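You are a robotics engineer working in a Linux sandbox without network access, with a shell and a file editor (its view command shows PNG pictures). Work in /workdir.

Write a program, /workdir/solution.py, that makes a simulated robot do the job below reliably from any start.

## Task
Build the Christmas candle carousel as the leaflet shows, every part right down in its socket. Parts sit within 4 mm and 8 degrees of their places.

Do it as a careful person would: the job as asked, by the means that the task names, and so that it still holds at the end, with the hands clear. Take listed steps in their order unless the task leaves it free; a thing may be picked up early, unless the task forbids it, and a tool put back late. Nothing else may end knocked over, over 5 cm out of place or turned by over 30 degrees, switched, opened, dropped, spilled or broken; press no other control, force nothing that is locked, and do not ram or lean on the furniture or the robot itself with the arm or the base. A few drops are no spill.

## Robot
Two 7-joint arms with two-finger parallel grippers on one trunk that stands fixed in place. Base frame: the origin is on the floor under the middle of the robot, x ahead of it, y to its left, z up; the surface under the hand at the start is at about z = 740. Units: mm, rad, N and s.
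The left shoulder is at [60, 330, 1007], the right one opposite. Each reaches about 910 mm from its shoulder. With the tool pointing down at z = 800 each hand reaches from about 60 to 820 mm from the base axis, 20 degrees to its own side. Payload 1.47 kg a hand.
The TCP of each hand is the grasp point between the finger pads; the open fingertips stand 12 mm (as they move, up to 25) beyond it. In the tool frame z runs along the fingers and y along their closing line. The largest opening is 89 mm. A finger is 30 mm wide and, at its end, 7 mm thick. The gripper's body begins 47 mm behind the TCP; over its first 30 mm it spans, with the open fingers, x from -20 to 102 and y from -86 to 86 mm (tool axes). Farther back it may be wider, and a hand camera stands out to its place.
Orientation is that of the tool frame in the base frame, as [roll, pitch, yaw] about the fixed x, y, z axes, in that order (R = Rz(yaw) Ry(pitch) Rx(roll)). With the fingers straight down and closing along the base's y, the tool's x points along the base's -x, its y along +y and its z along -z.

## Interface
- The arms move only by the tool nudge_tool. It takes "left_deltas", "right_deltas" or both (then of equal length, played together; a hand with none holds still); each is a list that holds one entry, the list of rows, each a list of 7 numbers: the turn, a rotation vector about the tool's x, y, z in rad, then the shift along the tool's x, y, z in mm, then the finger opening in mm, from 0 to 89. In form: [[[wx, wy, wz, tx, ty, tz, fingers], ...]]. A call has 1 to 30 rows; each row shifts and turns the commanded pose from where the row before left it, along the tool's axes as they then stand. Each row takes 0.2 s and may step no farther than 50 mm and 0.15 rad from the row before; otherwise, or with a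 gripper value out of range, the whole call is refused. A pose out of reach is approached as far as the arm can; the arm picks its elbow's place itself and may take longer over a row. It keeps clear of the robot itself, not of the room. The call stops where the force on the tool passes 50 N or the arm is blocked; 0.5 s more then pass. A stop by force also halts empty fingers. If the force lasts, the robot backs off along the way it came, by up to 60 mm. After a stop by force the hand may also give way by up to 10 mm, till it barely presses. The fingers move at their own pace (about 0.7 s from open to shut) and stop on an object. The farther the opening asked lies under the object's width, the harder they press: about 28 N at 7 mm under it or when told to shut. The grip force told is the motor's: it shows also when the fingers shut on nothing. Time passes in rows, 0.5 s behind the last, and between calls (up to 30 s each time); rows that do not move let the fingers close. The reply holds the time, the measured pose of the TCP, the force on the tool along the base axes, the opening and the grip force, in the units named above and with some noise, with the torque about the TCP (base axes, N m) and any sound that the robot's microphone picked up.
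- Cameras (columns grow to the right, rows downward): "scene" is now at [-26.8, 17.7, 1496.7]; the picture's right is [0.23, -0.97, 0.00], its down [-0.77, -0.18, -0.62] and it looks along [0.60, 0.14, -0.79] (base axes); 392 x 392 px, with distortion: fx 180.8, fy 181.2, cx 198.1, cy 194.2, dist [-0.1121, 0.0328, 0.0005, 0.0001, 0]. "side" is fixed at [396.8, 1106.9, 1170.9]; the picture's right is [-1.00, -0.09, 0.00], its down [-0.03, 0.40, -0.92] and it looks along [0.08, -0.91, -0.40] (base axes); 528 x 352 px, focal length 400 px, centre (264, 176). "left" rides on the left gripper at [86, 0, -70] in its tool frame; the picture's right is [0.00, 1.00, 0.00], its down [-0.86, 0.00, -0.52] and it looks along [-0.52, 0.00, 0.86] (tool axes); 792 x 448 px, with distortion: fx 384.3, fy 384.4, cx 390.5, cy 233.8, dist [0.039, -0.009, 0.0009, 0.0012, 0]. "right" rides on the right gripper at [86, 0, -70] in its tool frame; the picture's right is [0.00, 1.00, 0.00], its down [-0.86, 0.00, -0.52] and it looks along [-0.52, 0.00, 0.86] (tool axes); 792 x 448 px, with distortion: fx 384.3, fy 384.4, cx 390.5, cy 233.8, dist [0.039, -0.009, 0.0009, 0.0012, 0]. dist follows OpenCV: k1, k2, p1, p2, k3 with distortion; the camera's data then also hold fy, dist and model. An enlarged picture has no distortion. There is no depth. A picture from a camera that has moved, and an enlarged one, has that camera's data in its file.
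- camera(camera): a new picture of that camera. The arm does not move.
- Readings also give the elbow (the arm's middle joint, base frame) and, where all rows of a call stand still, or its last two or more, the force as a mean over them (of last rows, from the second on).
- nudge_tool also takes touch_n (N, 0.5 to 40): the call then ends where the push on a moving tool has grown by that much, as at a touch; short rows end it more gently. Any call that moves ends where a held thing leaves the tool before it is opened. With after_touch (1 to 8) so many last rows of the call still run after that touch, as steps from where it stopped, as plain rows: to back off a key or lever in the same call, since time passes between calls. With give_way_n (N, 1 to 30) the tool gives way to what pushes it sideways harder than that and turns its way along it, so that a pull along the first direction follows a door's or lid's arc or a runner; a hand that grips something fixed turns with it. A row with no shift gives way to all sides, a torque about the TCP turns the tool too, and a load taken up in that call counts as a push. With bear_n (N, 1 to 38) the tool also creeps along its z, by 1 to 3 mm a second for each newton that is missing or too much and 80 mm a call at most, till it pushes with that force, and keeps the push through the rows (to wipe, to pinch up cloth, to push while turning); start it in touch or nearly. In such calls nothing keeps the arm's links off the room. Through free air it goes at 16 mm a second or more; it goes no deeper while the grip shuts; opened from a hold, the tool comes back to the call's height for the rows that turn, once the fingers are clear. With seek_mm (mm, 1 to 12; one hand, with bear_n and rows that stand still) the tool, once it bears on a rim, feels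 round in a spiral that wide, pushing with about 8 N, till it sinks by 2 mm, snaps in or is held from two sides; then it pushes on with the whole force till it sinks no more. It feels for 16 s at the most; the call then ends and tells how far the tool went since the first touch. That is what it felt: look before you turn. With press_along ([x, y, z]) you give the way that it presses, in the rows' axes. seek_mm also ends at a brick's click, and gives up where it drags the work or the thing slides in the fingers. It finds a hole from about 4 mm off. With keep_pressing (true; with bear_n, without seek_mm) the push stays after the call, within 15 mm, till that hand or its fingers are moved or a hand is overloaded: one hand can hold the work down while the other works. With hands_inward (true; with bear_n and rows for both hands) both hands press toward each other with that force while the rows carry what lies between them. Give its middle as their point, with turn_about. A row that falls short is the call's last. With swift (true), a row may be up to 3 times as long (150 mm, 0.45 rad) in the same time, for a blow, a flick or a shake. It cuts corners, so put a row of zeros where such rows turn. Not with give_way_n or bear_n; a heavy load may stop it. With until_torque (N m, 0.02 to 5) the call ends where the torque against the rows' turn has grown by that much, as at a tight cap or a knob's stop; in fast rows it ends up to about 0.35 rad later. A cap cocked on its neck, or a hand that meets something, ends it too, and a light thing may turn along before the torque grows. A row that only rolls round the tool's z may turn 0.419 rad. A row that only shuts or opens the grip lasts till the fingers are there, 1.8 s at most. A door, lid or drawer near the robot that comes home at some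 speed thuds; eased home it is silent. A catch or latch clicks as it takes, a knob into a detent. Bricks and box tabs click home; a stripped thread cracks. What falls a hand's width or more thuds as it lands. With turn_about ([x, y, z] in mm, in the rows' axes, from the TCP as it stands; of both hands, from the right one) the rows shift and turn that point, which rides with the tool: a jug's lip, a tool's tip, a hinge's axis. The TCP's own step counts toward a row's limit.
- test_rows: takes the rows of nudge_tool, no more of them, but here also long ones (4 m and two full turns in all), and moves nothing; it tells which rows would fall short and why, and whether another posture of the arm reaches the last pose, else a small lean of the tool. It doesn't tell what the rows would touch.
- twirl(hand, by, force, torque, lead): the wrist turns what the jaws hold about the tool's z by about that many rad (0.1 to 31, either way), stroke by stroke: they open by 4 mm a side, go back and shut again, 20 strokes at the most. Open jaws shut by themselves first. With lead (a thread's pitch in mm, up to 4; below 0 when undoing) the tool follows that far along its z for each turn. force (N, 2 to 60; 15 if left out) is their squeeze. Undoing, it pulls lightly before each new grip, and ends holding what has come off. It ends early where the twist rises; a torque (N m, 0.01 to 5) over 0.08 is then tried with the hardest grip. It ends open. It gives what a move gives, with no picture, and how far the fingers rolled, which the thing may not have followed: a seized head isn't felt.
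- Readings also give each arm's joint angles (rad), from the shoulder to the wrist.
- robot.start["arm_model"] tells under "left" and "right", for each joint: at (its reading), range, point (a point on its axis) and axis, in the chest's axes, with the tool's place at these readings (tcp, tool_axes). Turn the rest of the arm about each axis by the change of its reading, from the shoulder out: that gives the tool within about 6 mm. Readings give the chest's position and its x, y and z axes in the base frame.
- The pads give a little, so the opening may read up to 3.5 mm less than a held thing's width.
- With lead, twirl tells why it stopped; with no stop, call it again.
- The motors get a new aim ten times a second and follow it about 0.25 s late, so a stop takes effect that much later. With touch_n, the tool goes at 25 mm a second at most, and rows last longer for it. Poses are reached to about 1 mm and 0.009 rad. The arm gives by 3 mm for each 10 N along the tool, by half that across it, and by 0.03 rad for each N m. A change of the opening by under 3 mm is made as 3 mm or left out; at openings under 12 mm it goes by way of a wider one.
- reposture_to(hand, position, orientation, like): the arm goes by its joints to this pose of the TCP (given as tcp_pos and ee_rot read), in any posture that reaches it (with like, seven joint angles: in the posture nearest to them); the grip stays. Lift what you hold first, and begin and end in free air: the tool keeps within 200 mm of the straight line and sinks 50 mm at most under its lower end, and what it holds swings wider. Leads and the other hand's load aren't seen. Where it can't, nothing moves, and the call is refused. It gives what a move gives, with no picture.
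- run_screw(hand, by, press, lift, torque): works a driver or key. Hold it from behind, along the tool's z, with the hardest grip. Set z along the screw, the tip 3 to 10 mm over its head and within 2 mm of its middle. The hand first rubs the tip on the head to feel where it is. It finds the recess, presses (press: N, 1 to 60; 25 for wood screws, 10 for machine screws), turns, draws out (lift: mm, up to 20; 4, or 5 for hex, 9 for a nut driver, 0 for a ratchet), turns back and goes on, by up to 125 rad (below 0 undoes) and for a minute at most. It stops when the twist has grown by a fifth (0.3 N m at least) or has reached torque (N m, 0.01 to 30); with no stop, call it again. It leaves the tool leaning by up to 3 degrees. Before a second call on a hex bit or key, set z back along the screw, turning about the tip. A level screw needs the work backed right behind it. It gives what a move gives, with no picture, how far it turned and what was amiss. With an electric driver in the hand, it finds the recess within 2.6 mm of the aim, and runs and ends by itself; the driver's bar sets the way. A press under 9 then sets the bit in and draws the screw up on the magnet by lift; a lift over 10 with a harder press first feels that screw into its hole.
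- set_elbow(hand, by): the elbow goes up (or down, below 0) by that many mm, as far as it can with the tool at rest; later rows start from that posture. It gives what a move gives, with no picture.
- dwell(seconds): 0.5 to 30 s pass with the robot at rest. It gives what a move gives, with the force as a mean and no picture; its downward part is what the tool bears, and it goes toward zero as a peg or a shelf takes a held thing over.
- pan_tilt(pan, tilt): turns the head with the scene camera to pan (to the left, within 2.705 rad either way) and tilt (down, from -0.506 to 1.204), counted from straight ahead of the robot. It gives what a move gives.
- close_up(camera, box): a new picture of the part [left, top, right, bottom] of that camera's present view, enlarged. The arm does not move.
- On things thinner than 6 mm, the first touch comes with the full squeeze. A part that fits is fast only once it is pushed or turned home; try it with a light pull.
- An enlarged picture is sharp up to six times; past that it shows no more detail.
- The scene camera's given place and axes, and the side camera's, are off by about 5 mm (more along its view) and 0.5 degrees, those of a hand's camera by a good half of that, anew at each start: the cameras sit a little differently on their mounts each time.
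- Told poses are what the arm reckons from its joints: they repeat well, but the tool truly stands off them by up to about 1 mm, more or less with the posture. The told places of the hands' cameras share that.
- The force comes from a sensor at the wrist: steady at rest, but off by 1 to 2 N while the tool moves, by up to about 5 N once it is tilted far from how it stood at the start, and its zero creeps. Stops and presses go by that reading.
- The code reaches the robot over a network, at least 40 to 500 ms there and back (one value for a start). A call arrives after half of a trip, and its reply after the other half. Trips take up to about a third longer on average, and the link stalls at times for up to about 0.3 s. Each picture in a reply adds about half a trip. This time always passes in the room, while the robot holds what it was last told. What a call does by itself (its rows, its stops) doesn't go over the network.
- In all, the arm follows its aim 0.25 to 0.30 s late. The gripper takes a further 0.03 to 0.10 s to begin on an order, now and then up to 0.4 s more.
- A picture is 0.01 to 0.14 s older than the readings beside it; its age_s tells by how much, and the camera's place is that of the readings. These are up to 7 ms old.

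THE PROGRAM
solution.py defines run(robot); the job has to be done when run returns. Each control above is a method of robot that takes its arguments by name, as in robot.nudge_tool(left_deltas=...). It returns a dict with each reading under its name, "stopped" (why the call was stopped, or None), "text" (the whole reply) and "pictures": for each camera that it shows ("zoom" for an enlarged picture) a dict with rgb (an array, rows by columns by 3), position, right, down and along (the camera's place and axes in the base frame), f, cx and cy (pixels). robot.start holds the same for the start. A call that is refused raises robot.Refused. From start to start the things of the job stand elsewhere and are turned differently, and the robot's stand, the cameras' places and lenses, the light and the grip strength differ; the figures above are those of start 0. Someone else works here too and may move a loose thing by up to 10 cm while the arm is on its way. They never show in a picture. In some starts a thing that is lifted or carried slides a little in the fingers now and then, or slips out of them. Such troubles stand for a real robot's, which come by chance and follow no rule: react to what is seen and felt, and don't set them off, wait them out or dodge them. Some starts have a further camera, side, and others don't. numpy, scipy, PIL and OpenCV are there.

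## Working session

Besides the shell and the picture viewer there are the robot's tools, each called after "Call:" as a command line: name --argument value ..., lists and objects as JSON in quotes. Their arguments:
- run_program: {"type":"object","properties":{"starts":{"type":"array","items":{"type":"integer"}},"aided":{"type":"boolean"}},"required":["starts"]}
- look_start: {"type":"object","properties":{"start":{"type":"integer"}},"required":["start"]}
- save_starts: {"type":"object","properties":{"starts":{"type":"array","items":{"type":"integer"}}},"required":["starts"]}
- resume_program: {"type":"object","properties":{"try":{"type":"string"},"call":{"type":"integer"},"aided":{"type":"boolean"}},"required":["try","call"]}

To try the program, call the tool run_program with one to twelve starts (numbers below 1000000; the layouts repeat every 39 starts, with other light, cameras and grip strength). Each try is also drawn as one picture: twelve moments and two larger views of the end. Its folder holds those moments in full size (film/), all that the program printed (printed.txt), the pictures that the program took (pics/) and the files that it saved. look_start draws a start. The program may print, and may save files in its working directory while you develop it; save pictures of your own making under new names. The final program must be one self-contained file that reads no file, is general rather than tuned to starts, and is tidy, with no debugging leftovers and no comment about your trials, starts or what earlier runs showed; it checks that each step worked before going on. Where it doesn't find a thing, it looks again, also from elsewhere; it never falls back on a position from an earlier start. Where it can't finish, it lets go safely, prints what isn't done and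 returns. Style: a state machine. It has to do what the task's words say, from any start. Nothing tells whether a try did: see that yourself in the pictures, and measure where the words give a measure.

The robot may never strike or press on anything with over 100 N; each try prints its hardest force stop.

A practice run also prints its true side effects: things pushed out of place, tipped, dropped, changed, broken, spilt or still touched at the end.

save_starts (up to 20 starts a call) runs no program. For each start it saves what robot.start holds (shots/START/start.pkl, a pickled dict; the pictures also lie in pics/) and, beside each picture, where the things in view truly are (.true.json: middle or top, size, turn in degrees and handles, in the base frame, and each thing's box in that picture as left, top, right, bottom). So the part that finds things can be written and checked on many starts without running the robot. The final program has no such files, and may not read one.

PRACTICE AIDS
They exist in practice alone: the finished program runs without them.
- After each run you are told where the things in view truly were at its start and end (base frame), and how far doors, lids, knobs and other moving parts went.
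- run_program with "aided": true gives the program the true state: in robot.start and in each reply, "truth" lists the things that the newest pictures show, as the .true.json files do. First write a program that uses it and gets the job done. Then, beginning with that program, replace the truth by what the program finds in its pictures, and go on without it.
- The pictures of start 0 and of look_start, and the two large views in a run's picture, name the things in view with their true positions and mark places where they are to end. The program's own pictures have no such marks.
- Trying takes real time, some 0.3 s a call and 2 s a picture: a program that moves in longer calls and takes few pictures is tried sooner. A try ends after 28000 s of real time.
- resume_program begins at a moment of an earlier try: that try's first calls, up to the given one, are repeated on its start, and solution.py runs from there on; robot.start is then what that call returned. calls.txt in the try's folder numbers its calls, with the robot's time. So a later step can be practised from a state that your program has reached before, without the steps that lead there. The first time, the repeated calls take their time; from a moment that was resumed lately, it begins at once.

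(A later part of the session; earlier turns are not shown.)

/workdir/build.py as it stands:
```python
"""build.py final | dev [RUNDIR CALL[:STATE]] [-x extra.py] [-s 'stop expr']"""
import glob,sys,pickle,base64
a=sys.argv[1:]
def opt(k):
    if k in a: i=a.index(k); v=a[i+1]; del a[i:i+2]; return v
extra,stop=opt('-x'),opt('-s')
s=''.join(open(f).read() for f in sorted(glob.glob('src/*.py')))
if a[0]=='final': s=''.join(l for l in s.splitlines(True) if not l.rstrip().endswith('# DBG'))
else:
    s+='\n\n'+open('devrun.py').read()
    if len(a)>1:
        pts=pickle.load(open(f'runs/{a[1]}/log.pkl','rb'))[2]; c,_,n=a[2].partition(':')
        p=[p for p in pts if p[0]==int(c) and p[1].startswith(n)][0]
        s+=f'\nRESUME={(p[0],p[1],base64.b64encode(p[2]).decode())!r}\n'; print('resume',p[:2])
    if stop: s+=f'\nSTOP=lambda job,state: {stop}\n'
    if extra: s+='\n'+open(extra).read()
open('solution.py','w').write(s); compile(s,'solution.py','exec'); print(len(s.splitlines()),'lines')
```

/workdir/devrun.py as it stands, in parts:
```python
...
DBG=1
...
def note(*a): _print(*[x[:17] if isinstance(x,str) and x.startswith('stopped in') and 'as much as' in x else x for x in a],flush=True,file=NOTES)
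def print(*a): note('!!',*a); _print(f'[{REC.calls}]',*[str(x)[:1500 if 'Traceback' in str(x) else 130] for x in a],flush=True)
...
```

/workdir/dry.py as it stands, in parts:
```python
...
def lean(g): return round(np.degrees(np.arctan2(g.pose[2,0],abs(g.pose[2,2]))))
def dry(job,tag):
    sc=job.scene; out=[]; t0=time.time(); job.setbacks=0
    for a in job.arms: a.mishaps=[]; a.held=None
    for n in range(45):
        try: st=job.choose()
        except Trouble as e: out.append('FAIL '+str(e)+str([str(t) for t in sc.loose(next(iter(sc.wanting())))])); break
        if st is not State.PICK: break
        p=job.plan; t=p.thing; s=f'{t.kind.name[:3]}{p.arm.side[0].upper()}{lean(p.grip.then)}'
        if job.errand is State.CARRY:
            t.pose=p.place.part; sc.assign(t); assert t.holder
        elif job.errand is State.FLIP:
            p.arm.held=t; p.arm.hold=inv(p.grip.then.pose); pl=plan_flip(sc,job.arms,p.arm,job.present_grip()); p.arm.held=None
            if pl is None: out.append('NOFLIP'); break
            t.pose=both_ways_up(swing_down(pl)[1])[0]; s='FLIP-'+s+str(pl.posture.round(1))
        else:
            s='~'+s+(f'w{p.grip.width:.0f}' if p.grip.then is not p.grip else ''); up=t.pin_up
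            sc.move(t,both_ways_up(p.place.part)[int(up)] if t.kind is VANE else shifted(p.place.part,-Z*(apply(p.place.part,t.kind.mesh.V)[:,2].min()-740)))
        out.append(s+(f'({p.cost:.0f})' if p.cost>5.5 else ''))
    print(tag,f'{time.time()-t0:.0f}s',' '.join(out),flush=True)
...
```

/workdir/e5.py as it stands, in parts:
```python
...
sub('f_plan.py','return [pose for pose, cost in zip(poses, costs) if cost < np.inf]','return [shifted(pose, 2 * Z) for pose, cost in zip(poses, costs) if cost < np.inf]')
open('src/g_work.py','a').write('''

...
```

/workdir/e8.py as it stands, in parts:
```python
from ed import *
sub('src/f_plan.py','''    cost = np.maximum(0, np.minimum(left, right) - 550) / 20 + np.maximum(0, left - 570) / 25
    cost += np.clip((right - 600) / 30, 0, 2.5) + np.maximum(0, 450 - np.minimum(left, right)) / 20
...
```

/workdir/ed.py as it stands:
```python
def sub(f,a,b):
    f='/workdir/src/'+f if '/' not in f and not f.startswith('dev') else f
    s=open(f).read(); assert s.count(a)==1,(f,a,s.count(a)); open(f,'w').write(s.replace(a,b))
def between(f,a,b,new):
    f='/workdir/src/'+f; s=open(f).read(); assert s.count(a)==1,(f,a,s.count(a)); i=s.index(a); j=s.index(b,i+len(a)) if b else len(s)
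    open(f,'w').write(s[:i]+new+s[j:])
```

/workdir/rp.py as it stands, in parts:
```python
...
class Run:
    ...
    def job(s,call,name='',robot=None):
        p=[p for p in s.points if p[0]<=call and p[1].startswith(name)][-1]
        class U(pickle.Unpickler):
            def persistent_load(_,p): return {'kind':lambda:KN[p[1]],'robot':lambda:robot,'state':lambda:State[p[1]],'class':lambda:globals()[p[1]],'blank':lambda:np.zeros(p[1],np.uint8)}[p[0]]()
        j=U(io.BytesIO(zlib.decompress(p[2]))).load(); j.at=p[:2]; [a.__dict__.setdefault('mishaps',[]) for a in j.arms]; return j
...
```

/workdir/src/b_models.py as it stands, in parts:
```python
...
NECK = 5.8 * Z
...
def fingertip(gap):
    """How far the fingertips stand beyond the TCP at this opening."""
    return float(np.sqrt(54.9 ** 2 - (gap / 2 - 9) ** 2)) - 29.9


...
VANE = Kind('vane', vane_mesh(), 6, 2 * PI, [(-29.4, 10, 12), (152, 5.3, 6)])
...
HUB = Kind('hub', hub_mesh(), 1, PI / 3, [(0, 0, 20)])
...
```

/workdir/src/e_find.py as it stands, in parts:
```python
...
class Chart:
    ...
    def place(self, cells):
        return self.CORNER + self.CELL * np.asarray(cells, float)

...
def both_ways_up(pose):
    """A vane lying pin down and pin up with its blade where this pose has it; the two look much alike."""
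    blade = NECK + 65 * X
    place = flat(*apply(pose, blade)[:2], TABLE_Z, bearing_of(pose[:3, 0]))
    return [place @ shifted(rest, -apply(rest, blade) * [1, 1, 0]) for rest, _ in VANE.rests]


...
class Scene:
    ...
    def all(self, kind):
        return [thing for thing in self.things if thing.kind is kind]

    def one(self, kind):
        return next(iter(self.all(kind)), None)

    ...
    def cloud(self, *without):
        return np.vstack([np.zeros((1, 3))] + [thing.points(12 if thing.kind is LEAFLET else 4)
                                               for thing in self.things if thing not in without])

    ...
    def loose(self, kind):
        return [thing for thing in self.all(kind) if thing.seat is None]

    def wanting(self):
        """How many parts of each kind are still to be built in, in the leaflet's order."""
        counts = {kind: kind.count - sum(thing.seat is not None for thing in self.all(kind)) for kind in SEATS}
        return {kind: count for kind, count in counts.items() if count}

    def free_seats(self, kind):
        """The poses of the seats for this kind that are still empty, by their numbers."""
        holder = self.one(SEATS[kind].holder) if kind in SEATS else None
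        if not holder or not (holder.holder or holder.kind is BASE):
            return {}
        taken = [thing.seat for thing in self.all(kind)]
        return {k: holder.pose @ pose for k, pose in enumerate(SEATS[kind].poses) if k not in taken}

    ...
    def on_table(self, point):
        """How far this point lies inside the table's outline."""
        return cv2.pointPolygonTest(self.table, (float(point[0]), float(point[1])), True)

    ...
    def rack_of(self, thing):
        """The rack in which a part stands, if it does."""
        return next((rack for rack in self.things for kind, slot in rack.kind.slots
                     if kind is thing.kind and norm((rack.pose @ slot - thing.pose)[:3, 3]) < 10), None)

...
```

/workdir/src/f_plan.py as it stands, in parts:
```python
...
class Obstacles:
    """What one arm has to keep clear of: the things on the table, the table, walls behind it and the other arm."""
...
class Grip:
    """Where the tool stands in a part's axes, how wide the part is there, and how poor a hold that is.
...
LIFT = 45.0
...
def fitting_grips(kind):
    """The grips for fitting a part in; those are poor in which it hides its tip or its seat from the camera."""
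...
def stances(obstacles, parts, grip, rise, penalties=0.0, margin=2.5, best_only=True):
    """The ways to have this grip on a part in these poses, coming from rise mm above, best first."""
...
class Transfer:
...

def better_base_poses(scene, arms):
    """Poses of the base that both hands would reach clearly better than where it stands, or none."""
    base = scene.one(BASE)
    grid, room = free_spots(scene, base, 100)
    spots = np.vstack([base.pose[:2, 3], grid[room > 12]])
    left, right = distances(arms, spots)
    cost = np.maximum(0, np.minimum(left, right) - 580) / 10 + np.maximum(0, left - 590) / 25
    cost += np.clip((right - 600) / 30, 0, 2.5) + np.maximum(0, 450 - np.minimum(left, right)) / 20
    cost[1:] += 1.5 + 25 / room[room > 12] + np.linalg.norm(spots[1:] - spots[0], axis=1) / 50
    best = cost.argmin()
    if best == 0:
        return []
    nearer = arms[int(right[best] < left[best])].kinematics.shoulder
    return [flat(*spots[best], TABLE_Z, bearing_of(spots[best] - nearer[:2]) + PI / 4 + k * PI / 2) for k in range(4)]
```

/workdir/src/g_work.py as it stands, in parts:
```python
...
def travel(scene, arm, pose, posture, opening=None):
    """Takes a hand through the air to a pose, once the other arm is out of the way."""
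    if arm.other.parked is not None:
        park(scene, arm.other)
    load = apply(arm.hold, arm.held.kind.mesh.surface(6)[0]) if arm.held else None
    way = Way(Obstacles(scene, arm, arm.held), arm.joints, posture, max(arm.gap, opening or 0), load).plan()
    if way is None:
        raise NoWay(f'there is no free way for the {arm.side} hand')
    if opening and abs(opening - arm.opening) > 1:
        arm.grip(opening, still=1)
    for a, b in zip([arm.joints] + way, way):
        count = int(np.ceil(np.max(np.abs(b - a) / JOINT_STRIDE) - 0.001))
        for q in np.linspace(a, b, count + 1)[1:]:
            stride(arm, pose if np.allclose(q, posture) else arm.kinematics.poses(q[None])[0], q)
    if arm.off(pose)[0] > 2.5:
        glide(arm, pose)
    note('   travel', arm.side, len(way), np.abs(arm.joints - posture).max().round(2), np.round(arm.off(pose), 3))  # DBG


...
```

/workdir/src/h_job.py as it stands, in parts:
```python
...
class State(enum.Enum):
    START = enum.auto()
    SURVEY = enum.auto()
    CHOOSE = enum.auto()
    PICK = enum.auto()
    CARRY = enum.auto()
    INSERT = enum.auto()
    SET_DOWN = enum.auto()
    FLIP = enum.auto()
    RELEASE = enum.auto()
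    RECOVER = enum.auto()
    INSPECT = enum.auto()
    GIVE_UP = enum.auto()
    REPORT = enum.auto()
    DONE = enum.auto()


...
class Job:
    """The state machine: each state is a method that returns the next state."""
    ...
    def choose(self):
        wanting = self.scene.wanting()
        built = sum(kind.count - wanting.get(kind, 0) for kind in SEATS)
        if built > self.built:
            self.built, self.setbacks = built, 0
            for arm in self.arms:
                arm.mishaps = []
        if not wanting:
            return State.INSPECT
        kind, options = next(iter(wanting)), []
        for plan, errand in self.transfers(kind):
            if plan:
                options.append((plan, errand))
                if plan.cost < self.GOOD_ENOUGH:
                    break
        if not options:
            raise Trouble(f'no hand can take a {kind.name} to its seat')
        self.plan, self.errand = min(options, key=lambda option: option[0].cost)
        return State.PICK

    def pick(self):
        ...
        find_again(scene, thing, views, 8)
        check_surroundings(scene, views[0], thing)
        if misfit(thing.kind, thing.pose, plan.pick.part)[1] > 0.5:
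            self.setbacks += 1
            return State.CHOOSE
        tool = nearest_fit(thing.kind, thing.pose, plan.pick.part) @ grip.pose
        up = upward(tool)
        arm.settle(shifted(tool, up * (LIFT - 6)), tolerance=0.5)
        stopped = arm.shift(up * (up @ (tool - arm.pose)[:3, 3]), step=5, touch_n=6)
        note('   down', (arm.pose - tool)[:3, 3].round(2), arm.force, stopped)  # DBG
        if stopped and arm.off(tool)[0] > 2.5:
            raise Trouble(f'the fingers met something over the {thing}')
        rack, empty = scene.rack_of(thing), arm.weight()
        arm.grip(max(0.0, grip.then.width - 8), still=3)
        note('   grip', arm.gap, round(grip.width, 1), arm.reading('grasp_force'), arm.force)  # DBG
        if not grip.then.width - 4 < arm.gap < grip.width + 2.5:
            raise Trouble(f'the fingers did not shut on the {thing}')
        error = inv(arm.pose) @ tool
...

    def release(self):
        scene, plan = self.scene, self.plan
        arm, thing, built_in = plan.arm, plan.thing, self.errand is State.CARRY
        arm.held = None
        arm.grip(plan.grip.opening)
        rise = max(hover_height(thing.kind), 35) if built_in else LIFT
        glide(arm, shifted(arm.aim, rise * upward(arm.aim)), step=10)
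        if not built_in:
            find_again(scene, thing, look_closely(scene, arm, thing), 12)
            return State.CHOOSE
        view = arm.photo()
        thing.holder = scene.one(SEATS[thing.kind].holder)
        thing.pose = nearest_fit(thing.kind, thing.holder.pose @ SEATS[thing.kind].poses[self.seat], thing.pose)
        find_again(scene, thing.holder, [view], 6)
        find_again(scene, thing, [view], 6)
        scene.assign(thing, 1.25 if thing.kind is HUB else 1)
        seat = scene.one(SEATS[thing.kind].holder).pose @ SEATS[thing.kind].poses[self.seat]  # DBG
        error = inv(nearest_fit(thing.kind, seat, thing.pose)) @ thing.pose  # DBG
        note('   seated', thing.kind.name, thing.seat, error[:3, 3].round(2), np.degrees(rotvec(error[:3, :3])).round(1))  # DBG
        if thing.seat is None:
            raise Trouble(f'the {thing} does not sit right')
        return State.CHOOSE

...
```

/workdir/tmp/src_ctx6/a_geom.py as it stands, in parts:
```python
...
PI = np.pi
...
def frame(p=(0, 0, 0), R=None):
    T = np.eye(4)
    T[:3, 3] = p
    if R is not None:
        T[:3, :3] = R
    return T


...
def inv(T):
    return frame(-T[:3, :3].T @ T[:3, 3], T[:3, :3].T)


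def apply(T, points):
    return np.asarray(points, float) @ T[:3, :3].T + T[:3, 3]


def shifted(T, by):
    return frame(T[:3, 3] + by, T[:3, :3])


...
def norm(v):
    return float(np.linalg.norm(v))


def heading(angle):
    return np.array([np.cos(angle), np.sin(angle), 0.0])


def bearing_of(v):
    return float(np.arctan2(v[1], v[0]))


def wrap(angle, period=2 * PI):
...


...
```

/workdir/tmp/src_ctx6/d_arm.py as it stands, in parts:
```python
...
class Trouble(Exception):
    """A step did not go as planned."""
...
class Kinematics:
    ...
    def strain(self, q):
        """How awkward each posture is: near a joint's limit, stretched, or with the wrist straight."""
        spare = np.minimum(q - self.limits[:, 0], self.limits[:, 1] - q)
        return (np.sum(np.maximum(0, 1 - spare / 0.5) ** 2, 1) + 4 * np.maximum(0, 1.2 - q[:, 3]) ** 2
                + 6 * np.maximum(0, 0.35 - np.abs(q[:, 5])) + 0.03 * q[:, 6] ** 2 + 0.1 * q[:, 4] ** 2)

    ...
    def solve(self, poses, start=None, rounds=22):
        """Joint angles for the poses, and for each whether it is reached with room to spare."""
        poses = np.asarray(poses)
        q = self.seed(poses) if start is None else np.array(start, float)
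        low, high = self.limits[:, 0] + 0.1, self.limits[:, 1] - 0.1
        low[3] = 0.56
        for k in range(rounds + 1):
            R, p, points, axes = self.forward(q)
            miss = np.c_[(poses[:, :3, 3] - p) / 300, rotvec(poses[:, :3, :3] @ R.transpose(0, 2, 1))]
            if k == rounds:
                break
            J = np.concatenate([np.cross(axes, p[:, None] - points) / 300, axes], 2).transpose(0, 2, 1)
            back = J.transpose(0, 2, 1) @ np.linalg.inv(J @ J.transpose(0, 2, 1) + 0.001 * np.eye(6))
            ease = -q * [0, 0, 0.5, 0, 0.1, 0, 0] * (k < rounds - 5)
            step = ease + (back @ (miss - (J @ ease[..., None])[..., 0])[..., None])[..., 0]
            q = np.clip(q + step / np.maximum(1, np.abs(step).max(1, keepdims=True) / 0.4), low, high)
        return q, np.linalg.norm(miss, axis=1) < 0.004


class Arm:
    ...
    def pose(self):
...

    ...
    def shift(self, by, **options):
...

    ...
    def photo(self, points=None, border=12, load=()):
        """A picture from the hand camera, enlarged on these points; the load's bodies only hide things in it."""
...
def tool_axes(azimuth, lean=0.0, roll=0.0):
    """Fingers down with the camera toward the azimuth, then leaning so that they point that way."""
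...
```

```bash
cd /workdir && cat > t39.py <<'EOF'
from dry import *
import pickle
def seats(job):
    sc=job.scene; hub=sc.one(HUB)
    for k,seat in sc.free_seats(VANE).items():
        o=[]
        for arm in job.arms:
            ob=Obstacles(sc,arm); best=[]
            for g in fitting_grips(VANE):
                if len(best)>2: break
                for s in stances(ob,[seat],g,38)[:1]:
                    best.append((round(g.cost+s.cost,1),lean(g),round(g.pose[0,0]),round(g.pose[0,3],1),round(g.pose[2,3],1),s.posture[[3,6]].round(1)))
            o.append((round(np.degrees(wrap(bearing_of(seat[:3,0])-bearing_of(hub.pose[:3,3]-arm.kinematics.shoulder)))),best))
        print('  ',k,*o)
old=Job.choose
def choose(job):
    w=job.scene.wanting()
    if list(w)==[VANE] and w[VANE]<=1: print('seats'); seats(job)
    return old(job)
Job.choose=choose
R=Run(sys.argv[1]); c=[p[0] for p in R.points if p[1]=='CHOOSE'][0]; job=R.job(c,'CHOOSE')
for t in job.scene.loose(VANE):
    if not job.scene.rack_of(t) and t.pose[2,3]<760: t.pose=both_ways_up(t.pose)[0]
dry(job,'')
for g in fitting_grips(VANE)[:30]: print(lean(g),round(g.pose[0,0]),g.pose[[0,2],3].round(1),round(g.cost,1),end=' | ')
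EOF
python t39.py 025_start59
```

```text
seats
   0 (0, [(np.float64(10.6), 0, 1, np.float64(11.0), np.float64(27.7), array([ 1.3, -0. ])), (np.float64(10.7), 0, 1, np.float64(11.0), np.float64(29.2), array([ 1.3, -0. ])), (np.float64(11.5), 0, 1, np.float64(11.0), np.float64(32.2), array([ 1.2, -0. ]))]) (-54, [])
seats
   0 (0, [(np.float64(10.6), 0, 1, np.float64(11.0), np.float64(27.7), array([ 1.3, -0. ])), (np.float64(10.7), 0, 1, np.float64(11.0), np.float64(29.2), array([ 1.3, -0. ])), (np.float64(11.5), 0, 1, np.float64(11.0), np.float64(32.2), array([ 1.2, -0. ]))]) (-54, [])
 78s ~basL0 turL0 treL-20 treL-20 treL-20 posL-10 posL-10 posL10 posL10 croL0 canL-10 canL-10 canL-10 canL-20 hubL20 vanL-10 vanL0 ~vanR-10 vanL10 ~vanR-10 vanL0 ~vanR10(7) vanL0 ~vanR-10w11(15) vanL0(11)
0 -1 [11.  17.2] 0.5 | 0 -1 [11.  12.2] 0.5 | 0 -1 [11.  21.2] 0.5 | -10 -1 [ 9.9 12.1] 0.6 | -10 -1 [ 9.1 17. ] 0.6 | -10 -1 [ 8.4 21. ] 0.6 | 0 -1 [11.  24.2] 0.6 | -10 -1 [ 7.8 23.9] 0.7 | 0 -1 [11.  26.2] 0.7 | -10 -1 [ 7.5 25.9] 0.7 | -10 -1 [ 7.2 27.4] 0.8 | 0 -1 [11.  27.7] 0.8 | -20 -1 [ 4.8 23.1] 0.8 | 0 -1 [ 6.  12.2] 0.9 | 0 -1 [ 6.  17.2] 0.9 | 0 -1 [ 6.  21.2] 0.9 | -20 -1 [ 4.1 25. ] 0.9 | -10 -1 [ 7.  28.8] 0.9 | -10 -1 [ 4.9 12.1] 0.9 | -10 -1 [ 4.1 17. ] 0.9 | 10 -1 [ 7.1 12.1] 0.9 | 10 -1 [ 7.9 17. ] 0.9 | 10 -1 [ 8.6 21. ] 0.9 | -10 -1 [ 3.4 21. ] 0.9 | -20 -1 [ 3.6 26.4] 0.9 | 0 -1 [ 6.  24.2] 1.0 | 0 -1 [11.  29.2] 1.0 | -10 -1 [ 2.8 23.9] 1.0 | 10 -1 [ 9.2 23.9] 1.0 | -20 -1 [ 3.1 27.8] 1.0 | 
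```

```bash
cd /workdir && cat > t40.py <<'EOF'
from dry import *
R=Run('025_start59'); job=R.job(40); 
for arm in job.arms:
  k=arm.kinematics; print(k.limits.T)
  for z in (780,960):
    for r in (400,500,600,680):
      for ln in (0,-10,10):
        az=np.radians(np.arange(-24,25,4)); d=0.3 if arm.side=='right' else -0.3
        P=np.array([frame((*(k.shoulder+r*heading(d))[:2],z),tool_axes(d+PI+a,np.radians(ln))) for a in az])
        q,ok=k.solve(P); print(arm.side,z,r,ln,''.join('#' if o else '.' for o in ok),q[6].round(1),k.strain(q).round(1)[::2])
  break
EOF
python t40.py
```

```text
[[-3.05 -2.02 -3.05 -0.05 -3.05 -1.66 -3.05]
 [ 3.05  2.06  3.05  3.16  3.05  3.11  3.05]]
left 780 400 0 ####.....#### [ 0.1  0.1  0.1  2.5 -0.   0.5 -3. ] [0.3 0.6 0.9 0.9 0.9 0.6 0.3]
left 780 400 -10 #####...##### [ 0.1  0.1  0.2  2.7 -0.1  0.2 -3. ] [0.7 0.9 1.5 1.6 1.5 0.9 0.7]
left 780 400 10 ###.......### [ 0.1  0.2  0.2  2.3 -0.1  0.8 -3. ] [0.5 0.8 0.9 0.9 0.9 0.8 0.5]
left 780 500 0 ####.....#### [ 0.1  0.4  0.2  2.1 -0.1  0.6 -3. ] [0.3 0.6 0.9 0.9 0.9 0.6 0.3]
left 780 500 -10 #####...##### [ 0.1  0.3  0.2  2.3 -0.2  0.4 -3. ] [0.2 0.4 0.9 0.9 0.9 0.4 0.2]
left 780 500 10 ###.......### [ 0.1  0.5  0.2  1.9 -0.1  0.9 -3. ] [0.5 0.8 0.9 0.9 0.9 0.8 0.5]
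left 780 600 0 ####.....#### [ 0.1  0.7  0.2  1.7 -0.2  0.8 -3. ] [0.3 0.6 0.9 0.9 0.9 0.6 0.3]
left 780 600 -10 #####...##### [ 0.1  0.6  0.2  1.9 -0.2  0.5 -3. ] [0.2 0.4 0.9 0.9 0.9 0.4 0.2]
left 780 600 10 ####.....#### [ 0.1  0.8  0.2  1.4 -0.2  1.1 -3. ] [0.4 0.7 0.9 0.9 0.9 0.7 0.4]
left 780 680 0 ####.....#### [ 0.2  1.   0.2  1.1 -0.2  1.1 -3. ] [0.3 0.6 0.9 0.9 0.9 0.6 0.3]
left 780 680 -10 ####.....#### [ 0.1  0.8  0.2  1.4 -0.2  0.7 -3. ] [0.2 0.5 0.9 0.9 0.9 0.5 0.2]
left 780 680 10 ##.........## [ 0.3  1.3  0.2  0.6 -0.2  1.5 -3. ] [1.7 2.3 2.5 2.5 2.5 2.3 1.7]
left 960 400 0 ####.....#### [ 0.5 -0.2 -0.1  2.3 -0.   1.1 -3. ] [0.3 0.6 0.9 0.9 0.9 0.6 0.3]
left 960 400 -10 ####.....#### [ 0.5 -0.4 -0.2  2.5 -0.1  0.9 -3. ] [0.2 0.5 0.9 0.9 0.9 0.5 0.2]
left 960 400 10 ###.......### [ 0.4 -0.1 -0.1  2.1 -0.   1.3 -3. ] [0.4 0.7 0.9 0.9 0.9 0.7 0.4]
left 960 500 0 ####.....#### [ 0.2  0.1  0.1  1.9 -0.   1.1 -3. ] [0.3 0.6 0.9 0.9 0.9 0.6 0.3]
left 960 500 -10 ####.....#### [ 0.3 -0.  -0.   2.1 -0.   0.9 -3. ] [0.2 0.5 0.9 0.9 0.9 0.5 0.2]
left 960 500 10 ####.....#### [ 0.2  0.2  0.1  1.7 -0.   1.3 -3. ] [0.4 0.7 0.9 0.9 0.9 0.7 0.4]
left 960 600 0 ####.....#### [ 0.1  0.5  0.2  1.5 -0.1  1.2 -3. ] [0.3 0.6 0.9 0.9 0.9 0.6 0.3]
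left 960 600 -10 ####.....#### [ 0.1  0.3  0.2  1.7 -0.1  0.9 -3. ] [0.3 0.5 0.9 0.9 0.9 0.5 0.3]
left 960 600 10 ####.....#### [ 0.2  0.6  0.2  1.1 -0.1  1.5 -3. ] [0.4 0.7 0.9 0.9 0.9 0.7 0.4]
left 960 680 0 ####.....#### [ 0.2  0.9  0.2  0.8 -0.1  1.5 -3. ] [1.  1.3 1.6 1.6 1.6 1.3 1. ]
left 960 680 -10 ####.....#### [ 0.2  0.6  0.2  1.3 -0.1  1.1 -3. ] [0.3 0.5 0.9 0.9 0.9 0.5 0.3]
left 960 680 10 ............. [ 0.4  1.4  0.1  0.6 -0.3  2.4 -3. ] [1.9 2.2 2.9 2.5 2.9 2.2 1.9]
```

```bash
cd /workdir && python - <<'EOF'
from ed import *
sub('src/d_arm.py',"""            back = J.transpose(0, 2, 1) @""","""            J[np.abs(q[:, 6]) >= high[6], :, 6] = 0  # at the wrist's limit the elbow swivels instead
            back = J.transpose(0, 2, 1) @""")
sub('src/d_arm.py',"+ 0.03 * q[:, 6] ** 2 + 0.1 * q[:, 4] ** 2)","+ q ** 2 @ [0, 0, 0.5, 0, 0.1, 0, 0.03])")
EOF
python t40.py | tail -24 | cut -c1-140; timeout 550 python dry.py 025_start59 025_start56
```

```text
left 780 400 0 ############# [-0.5  0.2  0.7  2.5 -0.3  0.5 -3. ] [0.3 0.6 0.9 1.2 0.9 0.6 0.3]
left 780 400 -10 ############# [-0.4  0.1  0.7  2.6 -0.3  0.2 -3. ] [0.7 0.9 1.6 1.8 1.6 0.9 0.7]
left 780 400 10 ############# [-0.4  0.3  0.7  2.3 -0.3  0.8 -3. ] [0.5 0.8 1.  1.1 1.  0.8 0.5]
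left 780 500 0 ############# [-0.1  0.4  0.4  2.1 -0.3  0.6 -3. ] [0.3 0.6 0.9 1.  0.9 0.6 0.3]
left 780 500 -10 ############# [-0.   0.3  0.3  2.3 -0.3  0.4 -3. ] [0.2 0.4 0.9 1.  0.9 0.4 0.2]
left 780 500 10 ############# [-0.1  0.5  0.4  1.9 -0.3  0.9 -3. ] [0.5 0.8 0.9 1.  0.9 0.8 0.5]
left 780 600 0 ############# [ 0.   0.7  0.4  1.7 -0.3  0.8 -3. ] [0.3 0.6 0.9 1.  0.9 0.6 0.3]
left 780 600 -10 ############# [ 0.   0.6  0.3  1.9 -0.3  0.5 -3. ] [0.2 0.4 0.9 0.9 0.9 0.4 0.2]
left 780 600 10 ############# [ 0.   0.8  0.4  1.4 -0.3  1.2 -3. ] [0.4 0.7 0.9 1.  0.9 0.7 0.4]
left 780 680 0 ############# [ 0.   1.   0.4  1.1 -0.4  1.1 -3. ] [0.3 0.6 0.9 1.  0.9 0.6 0.3]
left 780 680 -10 ############# [ 0.1  0.8  0.3  1.4 -0.3  0.7 -3. ] [0.2 0.5 0.9 1.  0.9 0.5 0.2]
left 780 680 10 ##.........## [ 0.1  1.4  1.   0.6 -0.9  1.6 -3. ] [1.7 2.3 2.6 3.1 2.6 2.3 1.7]
left 960 400 0 ############# [ 1.1 -0.3 -0.7  2.3 -0.2  1.1 -3. ] [0.3 0.6 0.9 1.2 0.9 0.6 0.3]
left 960 400 -10 ############# [ 0.8 -0.4 -0.5  2.5 -0.2  0.9 -3. ] [0.2 0.5 0.9 1.  0.9 0.5 0.2]
left 960 400 10 ############# [-1.6  0.2  2.   2.1 -0.2  1.3 -3. ] [0.4 0.7 1.2 2.8 1.2 0.7 0.4]
left 960 500 0 ############# [-0.8  0.2  1.2  1.9 -0.3  1.1 -3. ] [0.3 0.6 1.  1.6 1.  0.6 0.3]
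left 960 500 -10 ####.###.#### [-1.3  0.2  1.7  2.1 -0.3  0.9 -3. ] [0.2 0.5 0.9 2.3 0.9 0.5 0.2]
left 960 500 10 ############# [-0.4  0.4  0.9  1.7 -0.3  1.4 -3. ] [0.4 0.7 1.  1.3 1.  0.7 0.4]
left 960 600 0 ############# [-0.2  0.5  0.6  1.4 -0.3  1.3 -3. ] [0.3 0.6 0.9 1.1 0.9 0.6 0.3]
left 960 600 -10 ############# [-0.3  0.4  0.7  1.7 -0.3  1.  -3. ] [0.3 0.5 0.9 1.1 0.9 0.5 0.3]
left 960 600 10 ############# [-0.1  0.7  0.6  1.1 -0.4  1.6 -3. ] [0.4 0.7 0.9 1.1 0.9 0.7 0.4]
left 960 680 0 ############# [ 0.   0.9  0.7  0.8 -0.5  1.6 -3. ] [1.  1.3 1.6 1.9 1.6 1.3 1. ]
left 960 680 -10 ############# [-0.1  0.7  0.5  1.2 -0.4  1.1 -3. ] [0.3 0.5 0.9 1.1 0.9 0.5 0.3]
left 960 680 10 ............. [ 0.1  1.3  1.7  0.6 -1.6  2.  -3. ] [1.9 2.2 3.8 4.2 3.8 2.2 1.9]
025_start59 60s ~basL0 turL0 treL-20 treL-20 treL-20 posL-10 posL-10 posL10 posL10 croL0 canL-10 canL-10 canL-10 canL-20 hubL20 vanL0 vanL0 ~vanR-10 vanL10 ~vanR-10 vanL0 ~vanR10(7) vanL0 ~vanR-10w11(8) vanL0
025_start56 43s ~basL0 turL0 treR-45(7) treL-20 treL-20 posL-10 posL10 posL10 posL10 croL0 canL0 canL-10 canL-10 canL-20 hubL10 vanR10 vanL10 vanL0 ~vanR-10(6) vanL0 ~vanR-10(6) vanL0 ~vanR-10(6) vanL0
```

```bash
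cd /workdir && python - <<'EOF'
from ed import *
sub('src/f_plan.py','''def better_base_poses(''','''def plan_slide(scene, arms, thing):
    """The best way to draw a lying part into the open with the shut fingers pressing on it, or None."""
    points = thing.points(2)
    spot = apply(thing.pose, NECK + 58 * X) if thing.kind is VANE else thing.middle
    spot[2] = points[np.linalg.norm((points - spot)[:, :2], axis=1) < 8, 2].max()
    others = cKDTree(scene.cloud(thing))

    def room(by):
        return min(others.query(points + by)[0].min(), scene.on_table(thing.middle + by) - thing.kind.mesh.radius)

    shifts = [50 * heading(k * PI / 8) for k in range(16)]
    shifts = [by for by in shifts if min(room(by * share) for share in (0.15, 0.4, 0.7)) > room(0 * Z) - 1]
    by = max(shifts, key=room, default=0 * Z)
    if room(0 * Z) > 30 or room(by) < room(0 * Z) + 10:
        return None
    plans = []
    for arm in arms:
        obstacles = Obstacles(scene, arm, thing)
        for k, lean in itertools.product(range(12), (0, 0.35)):
            R = tool_axes(k * PI / 6, lean)
            grip = Grip(inv(thing.pose) @ frame(spot - fingertip(0) * R[:, 2] + 15 * np.sin(lean) * Z, R), 0, 0, 9 * lean)
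            ends = [stances(obstacles, [pose], grip, LIFT) for pose in (thing.pose, shifted(thing.pose, by))]
            if all(ends) and np.abs(ends[0][0].posture - ends[1][0].posture).max() < 0.6:
                plans.append(Transfer(thing, arm, grip, ends[0][0], ends[1][0]))
    return min(plans, key=lambda plan: plan.cost, default=None)


def better_base_poses(''')
sub('src/h_job.py','''    FLIP = enum.auto()
''','''    FLIP = enum.auto()
    SLIDE = enum.auto()
''')
sub('src/h_job.py','''        if not options:
            raise Trouble(f'no hand''','''        lying = [thing for thing in self.scene.loose(kind) if thing.pose[2, 2] < 0.95 and not options]
        options += [(plan, State.SLIDE) for plan in (plan_slide(self.scene, self.arms, t) for t in lying) if plan]
        if not options:
            raise Trouble(f'no hand''')
sub('src/h_job.py','''        stopped = arm.shift(up * (up @ (tool - arm.pose)[:3, 3]), step=5, touch_n=6)
''','''        if self.errand is State.SLIDE:
            return State.SLIDE
        stopped = arm.shift(up * (up @ (tool - arm.pose)[:3, 3]), step=5, touch_n=6)
''')
sub('src/h_job.py','''    def release(self):
''','''    def slide(self):
        """Presses on a part that is hemmed in, and draws it into the open."""
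        plan, arm = self.plan, self.plan.arm
        self.setbacks += 1
        arm.shift((16 - LIFT) * Z, step=5, touch_n=4)
        if not arm.shift(-16 * Z, step=1, touch_n=4):
            raise Trouble(f'the fingers did not meet the {plan.thing}')
        note('   pressed', arm.force, arm.pose[2, 3] - fingertip(0))  # DBG
        by = (plan.place.tool - plan.pick.tool)[:3, 3]
        stopped = arm.shift(by, step=4, touch_n=15)
        note('   slid', arm.force, stopped)  # DBG
        arm.photo()  # DBG
        plan.thing.pose = shifted(plan.thing.pose, by)
        return State.RELEASE

    def release(self):
''')
sub('src/g_work.py',"if opening and abs(opening - arm.opening) > 1:","if opening is not None and abs(opening - arm.opening) > 1:")
sub('dry.py',"""        elif job.errand is State.FLIP:""","""        elif job.errand is State.SLIDE:
            t.pose=p.place.part; s='SLIDE'+str((p.place.part-p.pick.part)[:2,3].round())
        elif job.errand is State.FLIP:""")
EOF
timeout 550 python dry.py 025_start41:557:f; sed -n 479,500p runs/025_start41/notes.txt | cut -c1-400; cat devrun.py
```

```text
025_start41:557:f 10s FLIP-vanR30[-0.2  0.7  0.1  1.7  1.3  1.4 -2.4] vanR0(6) ~vanR-15 FLIP-vanR30[-0.2  0.7  0.1  1.7  1.3  1.4 -2.4] vanR0(7)
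[528] RECOVER t=861 real=1401
[530] SURVEY t=866 real=1404
   travel right 1 0.02 [1.3 0. ]
   travel left 1 0.02 [0.93 0.  ]
   travel left 1 0.06 [0.65 0.01]
   travel left 1 0.02 [0.38 0.  ]
   travel left 1 0.1 [0.33 0.  ]
   travel left 1 0.02 [0.49 0.  ]
   travel left 1 0.02 [0.46 0.  ]
   travel right 1 0.01 [0.91 0.01]
   travel right 1 0.06 [0.9  0.01]
   travel right 1 0.06 [1.35 0.01]
   travel right 1 0.04 [1.06 0.  ]
   posture [-0.16 -0.    0.15  0.    0.01 -0.   -0.  ]
   travel right 1 0.16 [0.86 0.01]
   review vane at [417, -423, 746] [ 1.6 -0.4  0.1] 0.07 0.0
   review tree at [539, 18, 819] [0.  0.2 1.5] 0.65 0.71
   review tree at [489, 36, 818] [ 0.1  0.3 -2. ] 0.68 0.82
   scene leaflet at [869, -62, 871]; base at [509, 14, 760]; turntable at [508, 12, 852]*; cross at [510, 13, 889]*; post rack at [627, 252, 750]; vane rack at [574, -286, 751]; post at [565, -26, 828]*; post at [550, 70, 829]*; post at [468, -42, 828]*; post at [452, 53, 829]*; candle at [593, 27, 798]*; candle at [522, -70, 798]*; candle at [495, 98, 797]*; candle at [425, 0, 797]*; stand at [42
[557] CHOOSE t=909 real=1494
[557] PICK t=909 real=1495
   plan vane at [410, -518, 743] right  lean 0 cost 4.6
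import pickle,io,base64,zlib,time,traceback
DBG=1
np.set_printoptions(precision=2,suppress=True,linewidth=200)
NOTES=open('notes.txt','w'); _print=print
def note(*a): _print(*[x[:17] if isinstance(x,str) and x.startswith('stopped in') and 'as much as' in x else x for x in a],flush=True,file=NOTES)
def print(*a): note('!!',*a); _print(f'[{REC.calls}]',*[str(x)[:1500 if 'Traceback' in str(x) else 130] for x in a],flush=True)
KINDS_BY_NAME={k.name:k for k in Scene.KINDS}
class Recorder:
    def __init__(s,robot,calls=0): s.robot=robot; s.start=robot.start; s.Refused=robot.Refused; s.log=[]; s.calls=calls; s.points=[]; s.t0=time.time()
    def __getattr__(s,name):
        def call(**kw):
            try: r=getattr(s.robot,name)(**kw)
            except s.Refused as e: s.calls+=1; s.log.append((name,kw,str(e))); raise
            s.calls+=1; k=dict(r); k['pictures']={c:{**p,'rgb':cv2.imencode('.png',p['rgb'])[1]} for c,p in r.get('pictures',{}).items()}
            s.log.append((name,kw,k)); return r
        return call
def freeze(job):
    class P(pickle.Pickler):
        def persistent_id(s,o):
            if isinstance(o,Kind): return ('kind',o.name)
            if o is REC: return ('robot',)
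            if isinstance(o,State): return ('state',o.name)
            if isinstance(o,type) and globals().get(o.__name__) is o and o.__name__!='Rotation' and o.__name__!='cKDTree': return ('class',o.__name__)
            if isinstance(o,np.ndarray) and o.ndim==3 and o.dtype==np.uint8: return ('blank',o.shape)
    b=io.BytesIO(); P(b,2).dump(job); return zlib.compress(b.getvalue())
def thaw(data):
    class U(pickle.Unpickler):
        def persistent_load(s,p):
            return {'kind':lambda:KINDS_BY_NAME[p[1]],'robot':lambda:REC,'state':lambda:State[p[1]],'class':lambda:globals()[p[1]],'blank':lambda:np.zeros(p[1],np.uint8)}[p[0]]()
    return U(io.BytesIO(zlib.decompress(data))).load()
def checkpoint(job,state):
    note(f'[{REC.calls}] {state.name} t={job.arms[0].readings["time_s"]:.0f} real={time.time()-REC.t0:.0f}')
    REC.points.append((REC.calls,state.name,freeze(job)))
    if STOP and STOP(job,state): raise SystemExit
RESUME=None; STOP=None; _run=run
def run(robot):
    global REC
    REC=Recorder(robot,RESUME[0] if RESUME else 0); first=REC.calls
    try:
        if RESUME:
            job,state=thaw(base64.b64decode(RESUME[2])),State[RESUME[1]]
            for a in job.arms: a.__dict__.setdefault('mishaps',[])
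            while state is not State.DONE: checkpoint(job,state); state=job.step(state)
        else: _run(REC)
    except SystemExit: pass
    except Exception: print(traceback.format_exc())
    finally: pickle.dump((first,REC.log,REC.points,dict(robot.start)),open('log.pkl','wb'))Traceback (most recent call last):
  File "<stdin>", line 63, in <module>
  File "/workdir/ed.py", line 3, in sub
    s=open(f).read(); assert s.count(a)==1,(f,a,s.count(a)); open(f,'w').write(s.replace(a,b))
      ~~~~^^^
FileNotFoundError: [Errno 2] No such file or directory: '/workdir/src/dry.py'
```

```bash
cd /workdir && python - <<'EOF'
from ed import *
sub('../dry.py',"""        elif job.errand is State.FLIP:""","""        elif job.errand is State.SLIDE:
            t.pose=p.place.part; s='SLIDE'+str((p.place.part-p.pick.part)[:2,3].round())
        elif job.errand is State.FLIP:""")
sub('../devrun.py',"for a in job.arms: a.__dict__.setdefault('mishaps',[])","job.__dict__.setdefault('errand',None)")
EOF
cat ed.py; git status >/dev/null 2>&1 || echo nogit; grep -n "SLIDE" src/h_job.py; python build.py dev 025_start41 530:SURVEY
```

```text
def sub(f,a,b):
    f='/workdir/src/'+f if '/' not in f and not f.startswith('dev') else f
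    s=open(f).read(); assert s.count(a)==1,(f,a,s.count(a)); open(f,'w').write(s.replace(a,b))
def between(f,a,b,new):
    f='/workdir/src/'+f; s=open(f).read(); assert s.count(a)==1,(f,a,s.count(a)); i=s.index(a); j=s.index(b,i+len(a)) if b else len(s)
    open(f,'w').write(s[:i]+new+s[j:])
nogit
14:    SLIDE = enum.auto()
140:        options += [(plan, State.SLIDE) for plan in (plan_slide(self.scene, self.arms, t) for t in lying) if plan]
162:        if self.errand is State.SLIDE:
163:            return State.SLIDE
resume (530, 'SURVEY')
2339 linesTraceback (most recent call last):
  File "<stdin>", line 2, in <module>
  File "/workdir/ed.py", line 3, in sub
    s=open(f).read(); assert s.count(a)==1,(f,a,s.count(a)); open(f,'w').write(s.replace(a,b))
      ~~~~^^^
FileNotFoundError: [Errno 2] No such file or directory: '../dry.py'
```

```bash
cd /workdir && python - <<'EOF'
from ed import *
sub('./dry.py',"""        elif job.errand is State.FLIP:""","""        elif job.errand is State.SLIDE:
            t.pose=p.place.part; s='SLIDE'+str((p.place.part-p.pick.part)[:2,3].round())
        elif job.errand is State.FLIP:""")
sub('devrun.py',"for a in job.arms: a.__dict__.setdefault('mishaps',[])","job.__dict__.setdefault('errand',None)")
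EOF
python build.py dev 025_start41 530:SURVEY
```

```text
resume (530, 'SURVEY')
2339 lines
```

Call:
resume_program --try "025_start41" --call 530

```text
start 41: the program ran to its end; ended at 1175 s after 177 calls; force stops 0; side effects: none; picture: runs/026_start41/film.png
truly, at the start (base frame, mm): carousel base middle [509.0, 14.0, 761.0], turned -81.0 degrees; carousel post middle [650.0, 322.0, 814.0], turned -88.0 degrees; small red candle middle [602.0, 320.0, 783.0], turned -88.0 degrees; carousel post middle [652.0, 276.0, 814.0], turned -88.0 degrees; small red candle middle [604.0, 274.0, 783.0], turned -88.0 degrees; carousel post middle [653.0, 230.0, 814.0], turned -88.0 degrees; small red candle middle [605.0, 228.0, 783.0], turned -88.0 degrees; carousel post middle [655.0, 184.0, 814.0], turned -88.0 degrees; small red candle middle [607.0, 182.0, 783.0], turned -88.0 degrees; carousel turntable middle [716.0, 443.0, 832.0], turned 85.0 degrees; little fir tree middle [352.0, 10.0, 769.0], turned 130.0 degrees; little fir tree middle [407.0, -155.0, 769.0], turned -49.0 degrees; little fir tree middle [422.0, -208.0, 769.0], turned -142.0 degrees; carousel cross middle [465.0, 365.0, 746.0], turned 57.0 degrees; carousel hub middle [369.0, -319.0, 750.0], turned 179.0 degrees; carousel vane middle [452.0, -316.0, 746.0], turned -110.0 degrees
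truly, at the end (base frame, mm): carousel base middle [509.0, 14.0, 761.0], turned -81.0 degrees; carousel post middle [469.0, -41.0, 829.0], turned -68.0 degrees; small red candle middle [425.0, 1.0, 798.0], turned 100.0 degrees; carousel post middle [453.0, 55.0, 829.0], turned -142.0 degrees; small red candle middle [523.0, -69.0, 798.0], turned -93.0 degrees; carousel post middle [549.0, 70.0, 829.0], turned -21.0 degrees; small red candle middle [496.0, 98.0, 798.0], turned 18.0 degrees; carousel post middle [565.0, -26.0, 829.0], turned -70.0 degrees; small red candle middle [593.0, 28.0, 798.0], turned -28.0 degrees; carousel turntable middle [509.0, 14.0, 852.0], turned 39.0 degrees; little fir tree middle [489.0, 38.0, 819.0], turned -155.0 degrees; little fir tree middle [498.0, -15.0, 819.0], turned -62.0 degrees; little fir tree middle [539.0, 20.0, 820.0], turned 9.0 degrees; carousel cross middle [509.0, 14.0, 890.0], turned 9.0 degrees; carousel hub middle [508.0, 14.0, 941.0], turned -140.0 degrees; carousel vane middle [561.0, 58.0, 952.0], turned 40.0 degrees
[707] The carousel is built.
```

```bash
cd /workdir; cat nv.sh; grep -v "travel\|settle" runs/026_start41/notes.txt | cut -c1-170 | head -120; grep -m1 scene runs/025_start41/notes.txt
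```

```text
#!/bin/bash
# nv.sh RUN a b : notes between calls a and b
awk -v a=$2 -v b=$3 '/^\[[0-9]+\]/{c=substr($1,2)+0} c>=a&&c<=b' runs/$1/notes.txt | grep -v -e travel -e settle -e ' miss ' -e 'found base' | cut -c1-${4:-150}
[530] SURVEY t=866 real=0
   review vane at [417, -423, 746] [-1.   0.6  1.6] 0.11 0.0
   review tree at [539, 19, 818] [ 0.1  0.1 -1.5] 0.76 0.67
   review tree at [489, 36, 818] [-0.1 -0.   0. ] 0.65 0.81
   scene leaflet at [870, -63, 870]; base at [509, 14, 760]; turntable at [509, 13, 852]*; cross at [510, 14, 889]*; post rack at [627, 253, 750]; vane rack at [575, -286
[557] CHOOSE t=908 real=62
[557] PICK t=908 real=63
   plan vane at [410, -523, 749] right FLIP 23.4 lean 150 cost 3.0
   found vane at [410, -523, 749] [-0.41  0.25 -0.24] [-0.   0.1 -0.2] z 754.97 0.89 0.95 749
   down [-0.59 -0.29 -0.24] [0.  0.  0.1] None
   grip 8.0 23.4 22.9 [-0.1  0.1  0.1]
   lifted 8.0 [ 0.1  0.1 -0.3] 0.5
[569] FLIP t=947 real=94
   swung 8.0 [0.  0.7 1.7] (0.9082611957943816, 0.003498855443638743) None
[577] RELEASE t=963 real=116
   found vane at [613, -166, 749] [ 4.53 12.97 -4.63] [  2.9 -29.    7.5] z 752.98 0.98 0.97 582
[582] CHOOSE t=968 real=122
[582] PICK t=968 real=124
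   plan vane at [615, -153, 746] right CARRY 7.9 lean 0 cost 6.3
   found vane at [615, -153, 746] [ 0.21 -0.58  0.55] [-0.4  0.1  0.5] z 753.53 0.94 0.93 164
   down [ 0.67  0.3  -1.34] [-1.   0.6  1.3] None
   grip 8.0 7.9 23.1 [-1.   0.6  1.4]
   lifted 8.0 [-0.7  0.5  0.9] 0.3
   hold [-0.61 -0.04  0.65] [ 0.1  0.4 -0.1] 0.87 0.78 0.89 102
[597] CARRY t=992 real=147
[601] INSERT t=1001 real=158
   slid? 0.83 0.69 0.9 0.79 [-0.1  0.1 -0.4]
   hold [-0.55  0.01  0.87] [-0.  -0.4  0. ] 0.83 0.69 0.76 99
   found hub at [510, 12, 940] [ 0.43 -0.66  0.6 ] [ 0.  -0.6  0. ] z 930.51 0.93 0.99 219
   found hub at [510, 12, 940] [-0.04  0.16  0.07] [ 0.2  0.  -0.1] z 930.58 0.98 1.0 486
   miss [-0.34  0.14  0.36]
   in 0 [-0.05 -0.06 11.31] [-0.3  0.4  1.6] stopped in row 8 
   press [-0.21 -1.3  10.76] [-0.4  0.3  3.1] stopped in row 10
   hold [-0.01  0.   -0.02] [ 0.   0.1 -0.1] 0.89 0.79 0.76 101
   found hub at [510, 12, 941] [ 0.73 -0.42  0.07] [-0.8 -2.4 -0.2] z 930.65 0.95 0.98 209
   found hub at [510, 11, 941] [0.13 0.4  0.02] [ 0.1  0.  -0. ] z 930.67 0.95 1.0 497
   miss [-0.18  0.4  -0.05]
   in 1.5 [-1.71  0.07 12.22] [-0.5  0.3  1.7] stopped in row 7 
   press [-1.62 -1.57 11.6 ] [-0.3  0.5  3.3] stopped in row 9 
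   slid? 0.78 0.62 0.96 0.89 [ 0.1  0.  -0.8]
   hold [-0.3   0.01  0.81] [-0.  -1.3  0. ] 0.96 0.89 0.75 98
   found hub at [510, 12, 941] [ 0.43 -0.06  0.61] [-0.5  0.  -0.3] z 931.28 0.96 0.98 226
   found hub at [511, 12, 941] [-0.37  0.23 -0.7 ] [0.2 0.  0.1] z 930.58 0.96 0.99 485
   miss [-0.35  0.04  0.19]
   in -1.5 [ 0.54 -0.25 -2.53] [-0.4  0.6  1.5] stopped in row 17
[627] RELEASE t=1034 real=235
   found hub at [510, 12, 941] [-0.33 -0.42  0.3 ] [-1.1 -1.6 -0.1] z 930.88 0.94 1.0 179
   found vane at [444, 36, 950] [-0.18 -0.06  0.29] [-0.3 -1.8  0.2] z 950.37 1.0 0.93 148
   seated vane 2 [0.14 0.09 0.3 ] [-0.3  1.8  0.3]
[630] CHOOSE t=1036 real=242
[630] PICK t=1036 real=244
   plan vane at [452, -317, 746] right SLIDE 0 lean 14 cost 0.4
   found vane at [452, -317, 746] [-0.36  0.68  0.02] [ 0.3 -0.2  0.3] z 753.13 0.85 0.94 743
[641] SLIDE t=1053 real=258
   pressed [-0.1  0.3  1.9] 750.9427290200107
   slid [ 0.2 -1.7  5.2] None
[645] RELEASE t=1062 real=266
   found vane at [417, -281, 746] [ 2.69 -4.57  0.12] [-0.2 -0.2  5.1] z 753.25 0.88 0.93 777
[650] CHOOSE t=1066 real=272
[650] PICK t=1066 real=273
   plan vane at [424, -287, 746] right CARRY 7.9 lean 0 cost 5.3
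   found vane at [424, -287, 746] [-0.48  0.44  0.46] [ 0.  -0.4  0.2] z 753.71 0.88 0.94 410
   down [-0.87 -0.42 -0.16] [0.1 0.5 0.4] None
   grip 8.0 7.9 22.3 [0.  0.3 0.2]
   lifted 8.0 [0.  0.4 0. ] 0.2
   slid? 0.76 0.58 0.84 0.72 [-1.  -0.5 -1. ]
   hold [-1.03 -0.04  0.99] [0.  0.6 1.2] 0.84 0.72 0.92 112
[663] CARRY t=1083 real=291
[668] INSERT t=1094 real=305
   hold [ 0.08 -0.04  0.04] [-0.1 -0.3 -0.5] 0.9 0.81 0.96 114
   found hub at [510, 12, 941] [-0.5  -0.35 -0.36] [0.6 0.2 0.7] z 930.52 0.9 1.0 189
   found hub at [509, 11, 940] [0.02 0.16 0.26] [-0.3 -0.1 -0.3] z 930.79 0.94 1.0 385
   miss [-0.41  0.07 -0.5 ]
   in 0 [-0.05 -0.28 -0.8 ] [-0.6  0.3  1.5] stopped in row 16
[675] RELEASE t=1103 real=323
   found hub at [509, 12, 941] [-1.37  0.92  0.06] [ 1.1 -0.2 -4.5] z 930.85 0.75 1.0 186
   found vane at [563, 51, 960] [-0.94  1.3   2.48] [-1.6 -1.   3.7] z 955.46 0.66 0.63 176
   seated vane 0 [0.24 1.66 2.43] [-1.5  0.2  3.9]
[678] CHOOSE t=1106 real=333
[678] INSPECT t=1106 real=333
   posture [-0.18 -0.    0.18 -0.    0.01  0.01 -0.  ]
   review vane at [445, 41, 950] [-0.1 -0.6 -0.6] 0.63 0.84
   review tree at [539, 21, 818] [0.1 0.1 0.9] 0.63 0.67
   review tree at [498, -14, 817] [-0.1 -0.1  0.5] 0.69 0.67
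   review tree at [489, 37, 817] [ 0.2  0.1 -1.3] 0.66 0.8
   scene leaflet at [870, -62, 871]; base at [508, 14, 761]; turntable at [509, 14, 851]*; cross at [510, 14, 889]*; post rack at [627, 252, 750]; vane rack at [575, -286
[707] REPORT t=1175 real=406
!! The carousel is built.
   scene leaflet at [869, -62, 871]; base at [509, 14, 761]; turntable at [714, 444, 833]; cross at [464, 366, 745]; post rack at [628, 252, 750]; vane rack at [575, -286, 750]; post at [655, 185, 815]; post at [653, 231, 815]; post at [649, 322, 814]; post at [651, 277, 814]; candle at [607, 182, 783]; candle at [604, 274, 784]; candle at [606, 228, 783]; candle at [602, 321, 784]; stand at [420, 190, 752]; hub at [369, -320, 749]; vane at [639, -219, 762]; vane at [552, -191, 746]; vane at [452, -317, 746]; vane at [723, -379, 746]; vane at [557, -454, 745]; vane at [417, -423, 746]; tree at [422, -209, 769]; tree at [407, -156, 769]; tree at [352, 9, 769];
```

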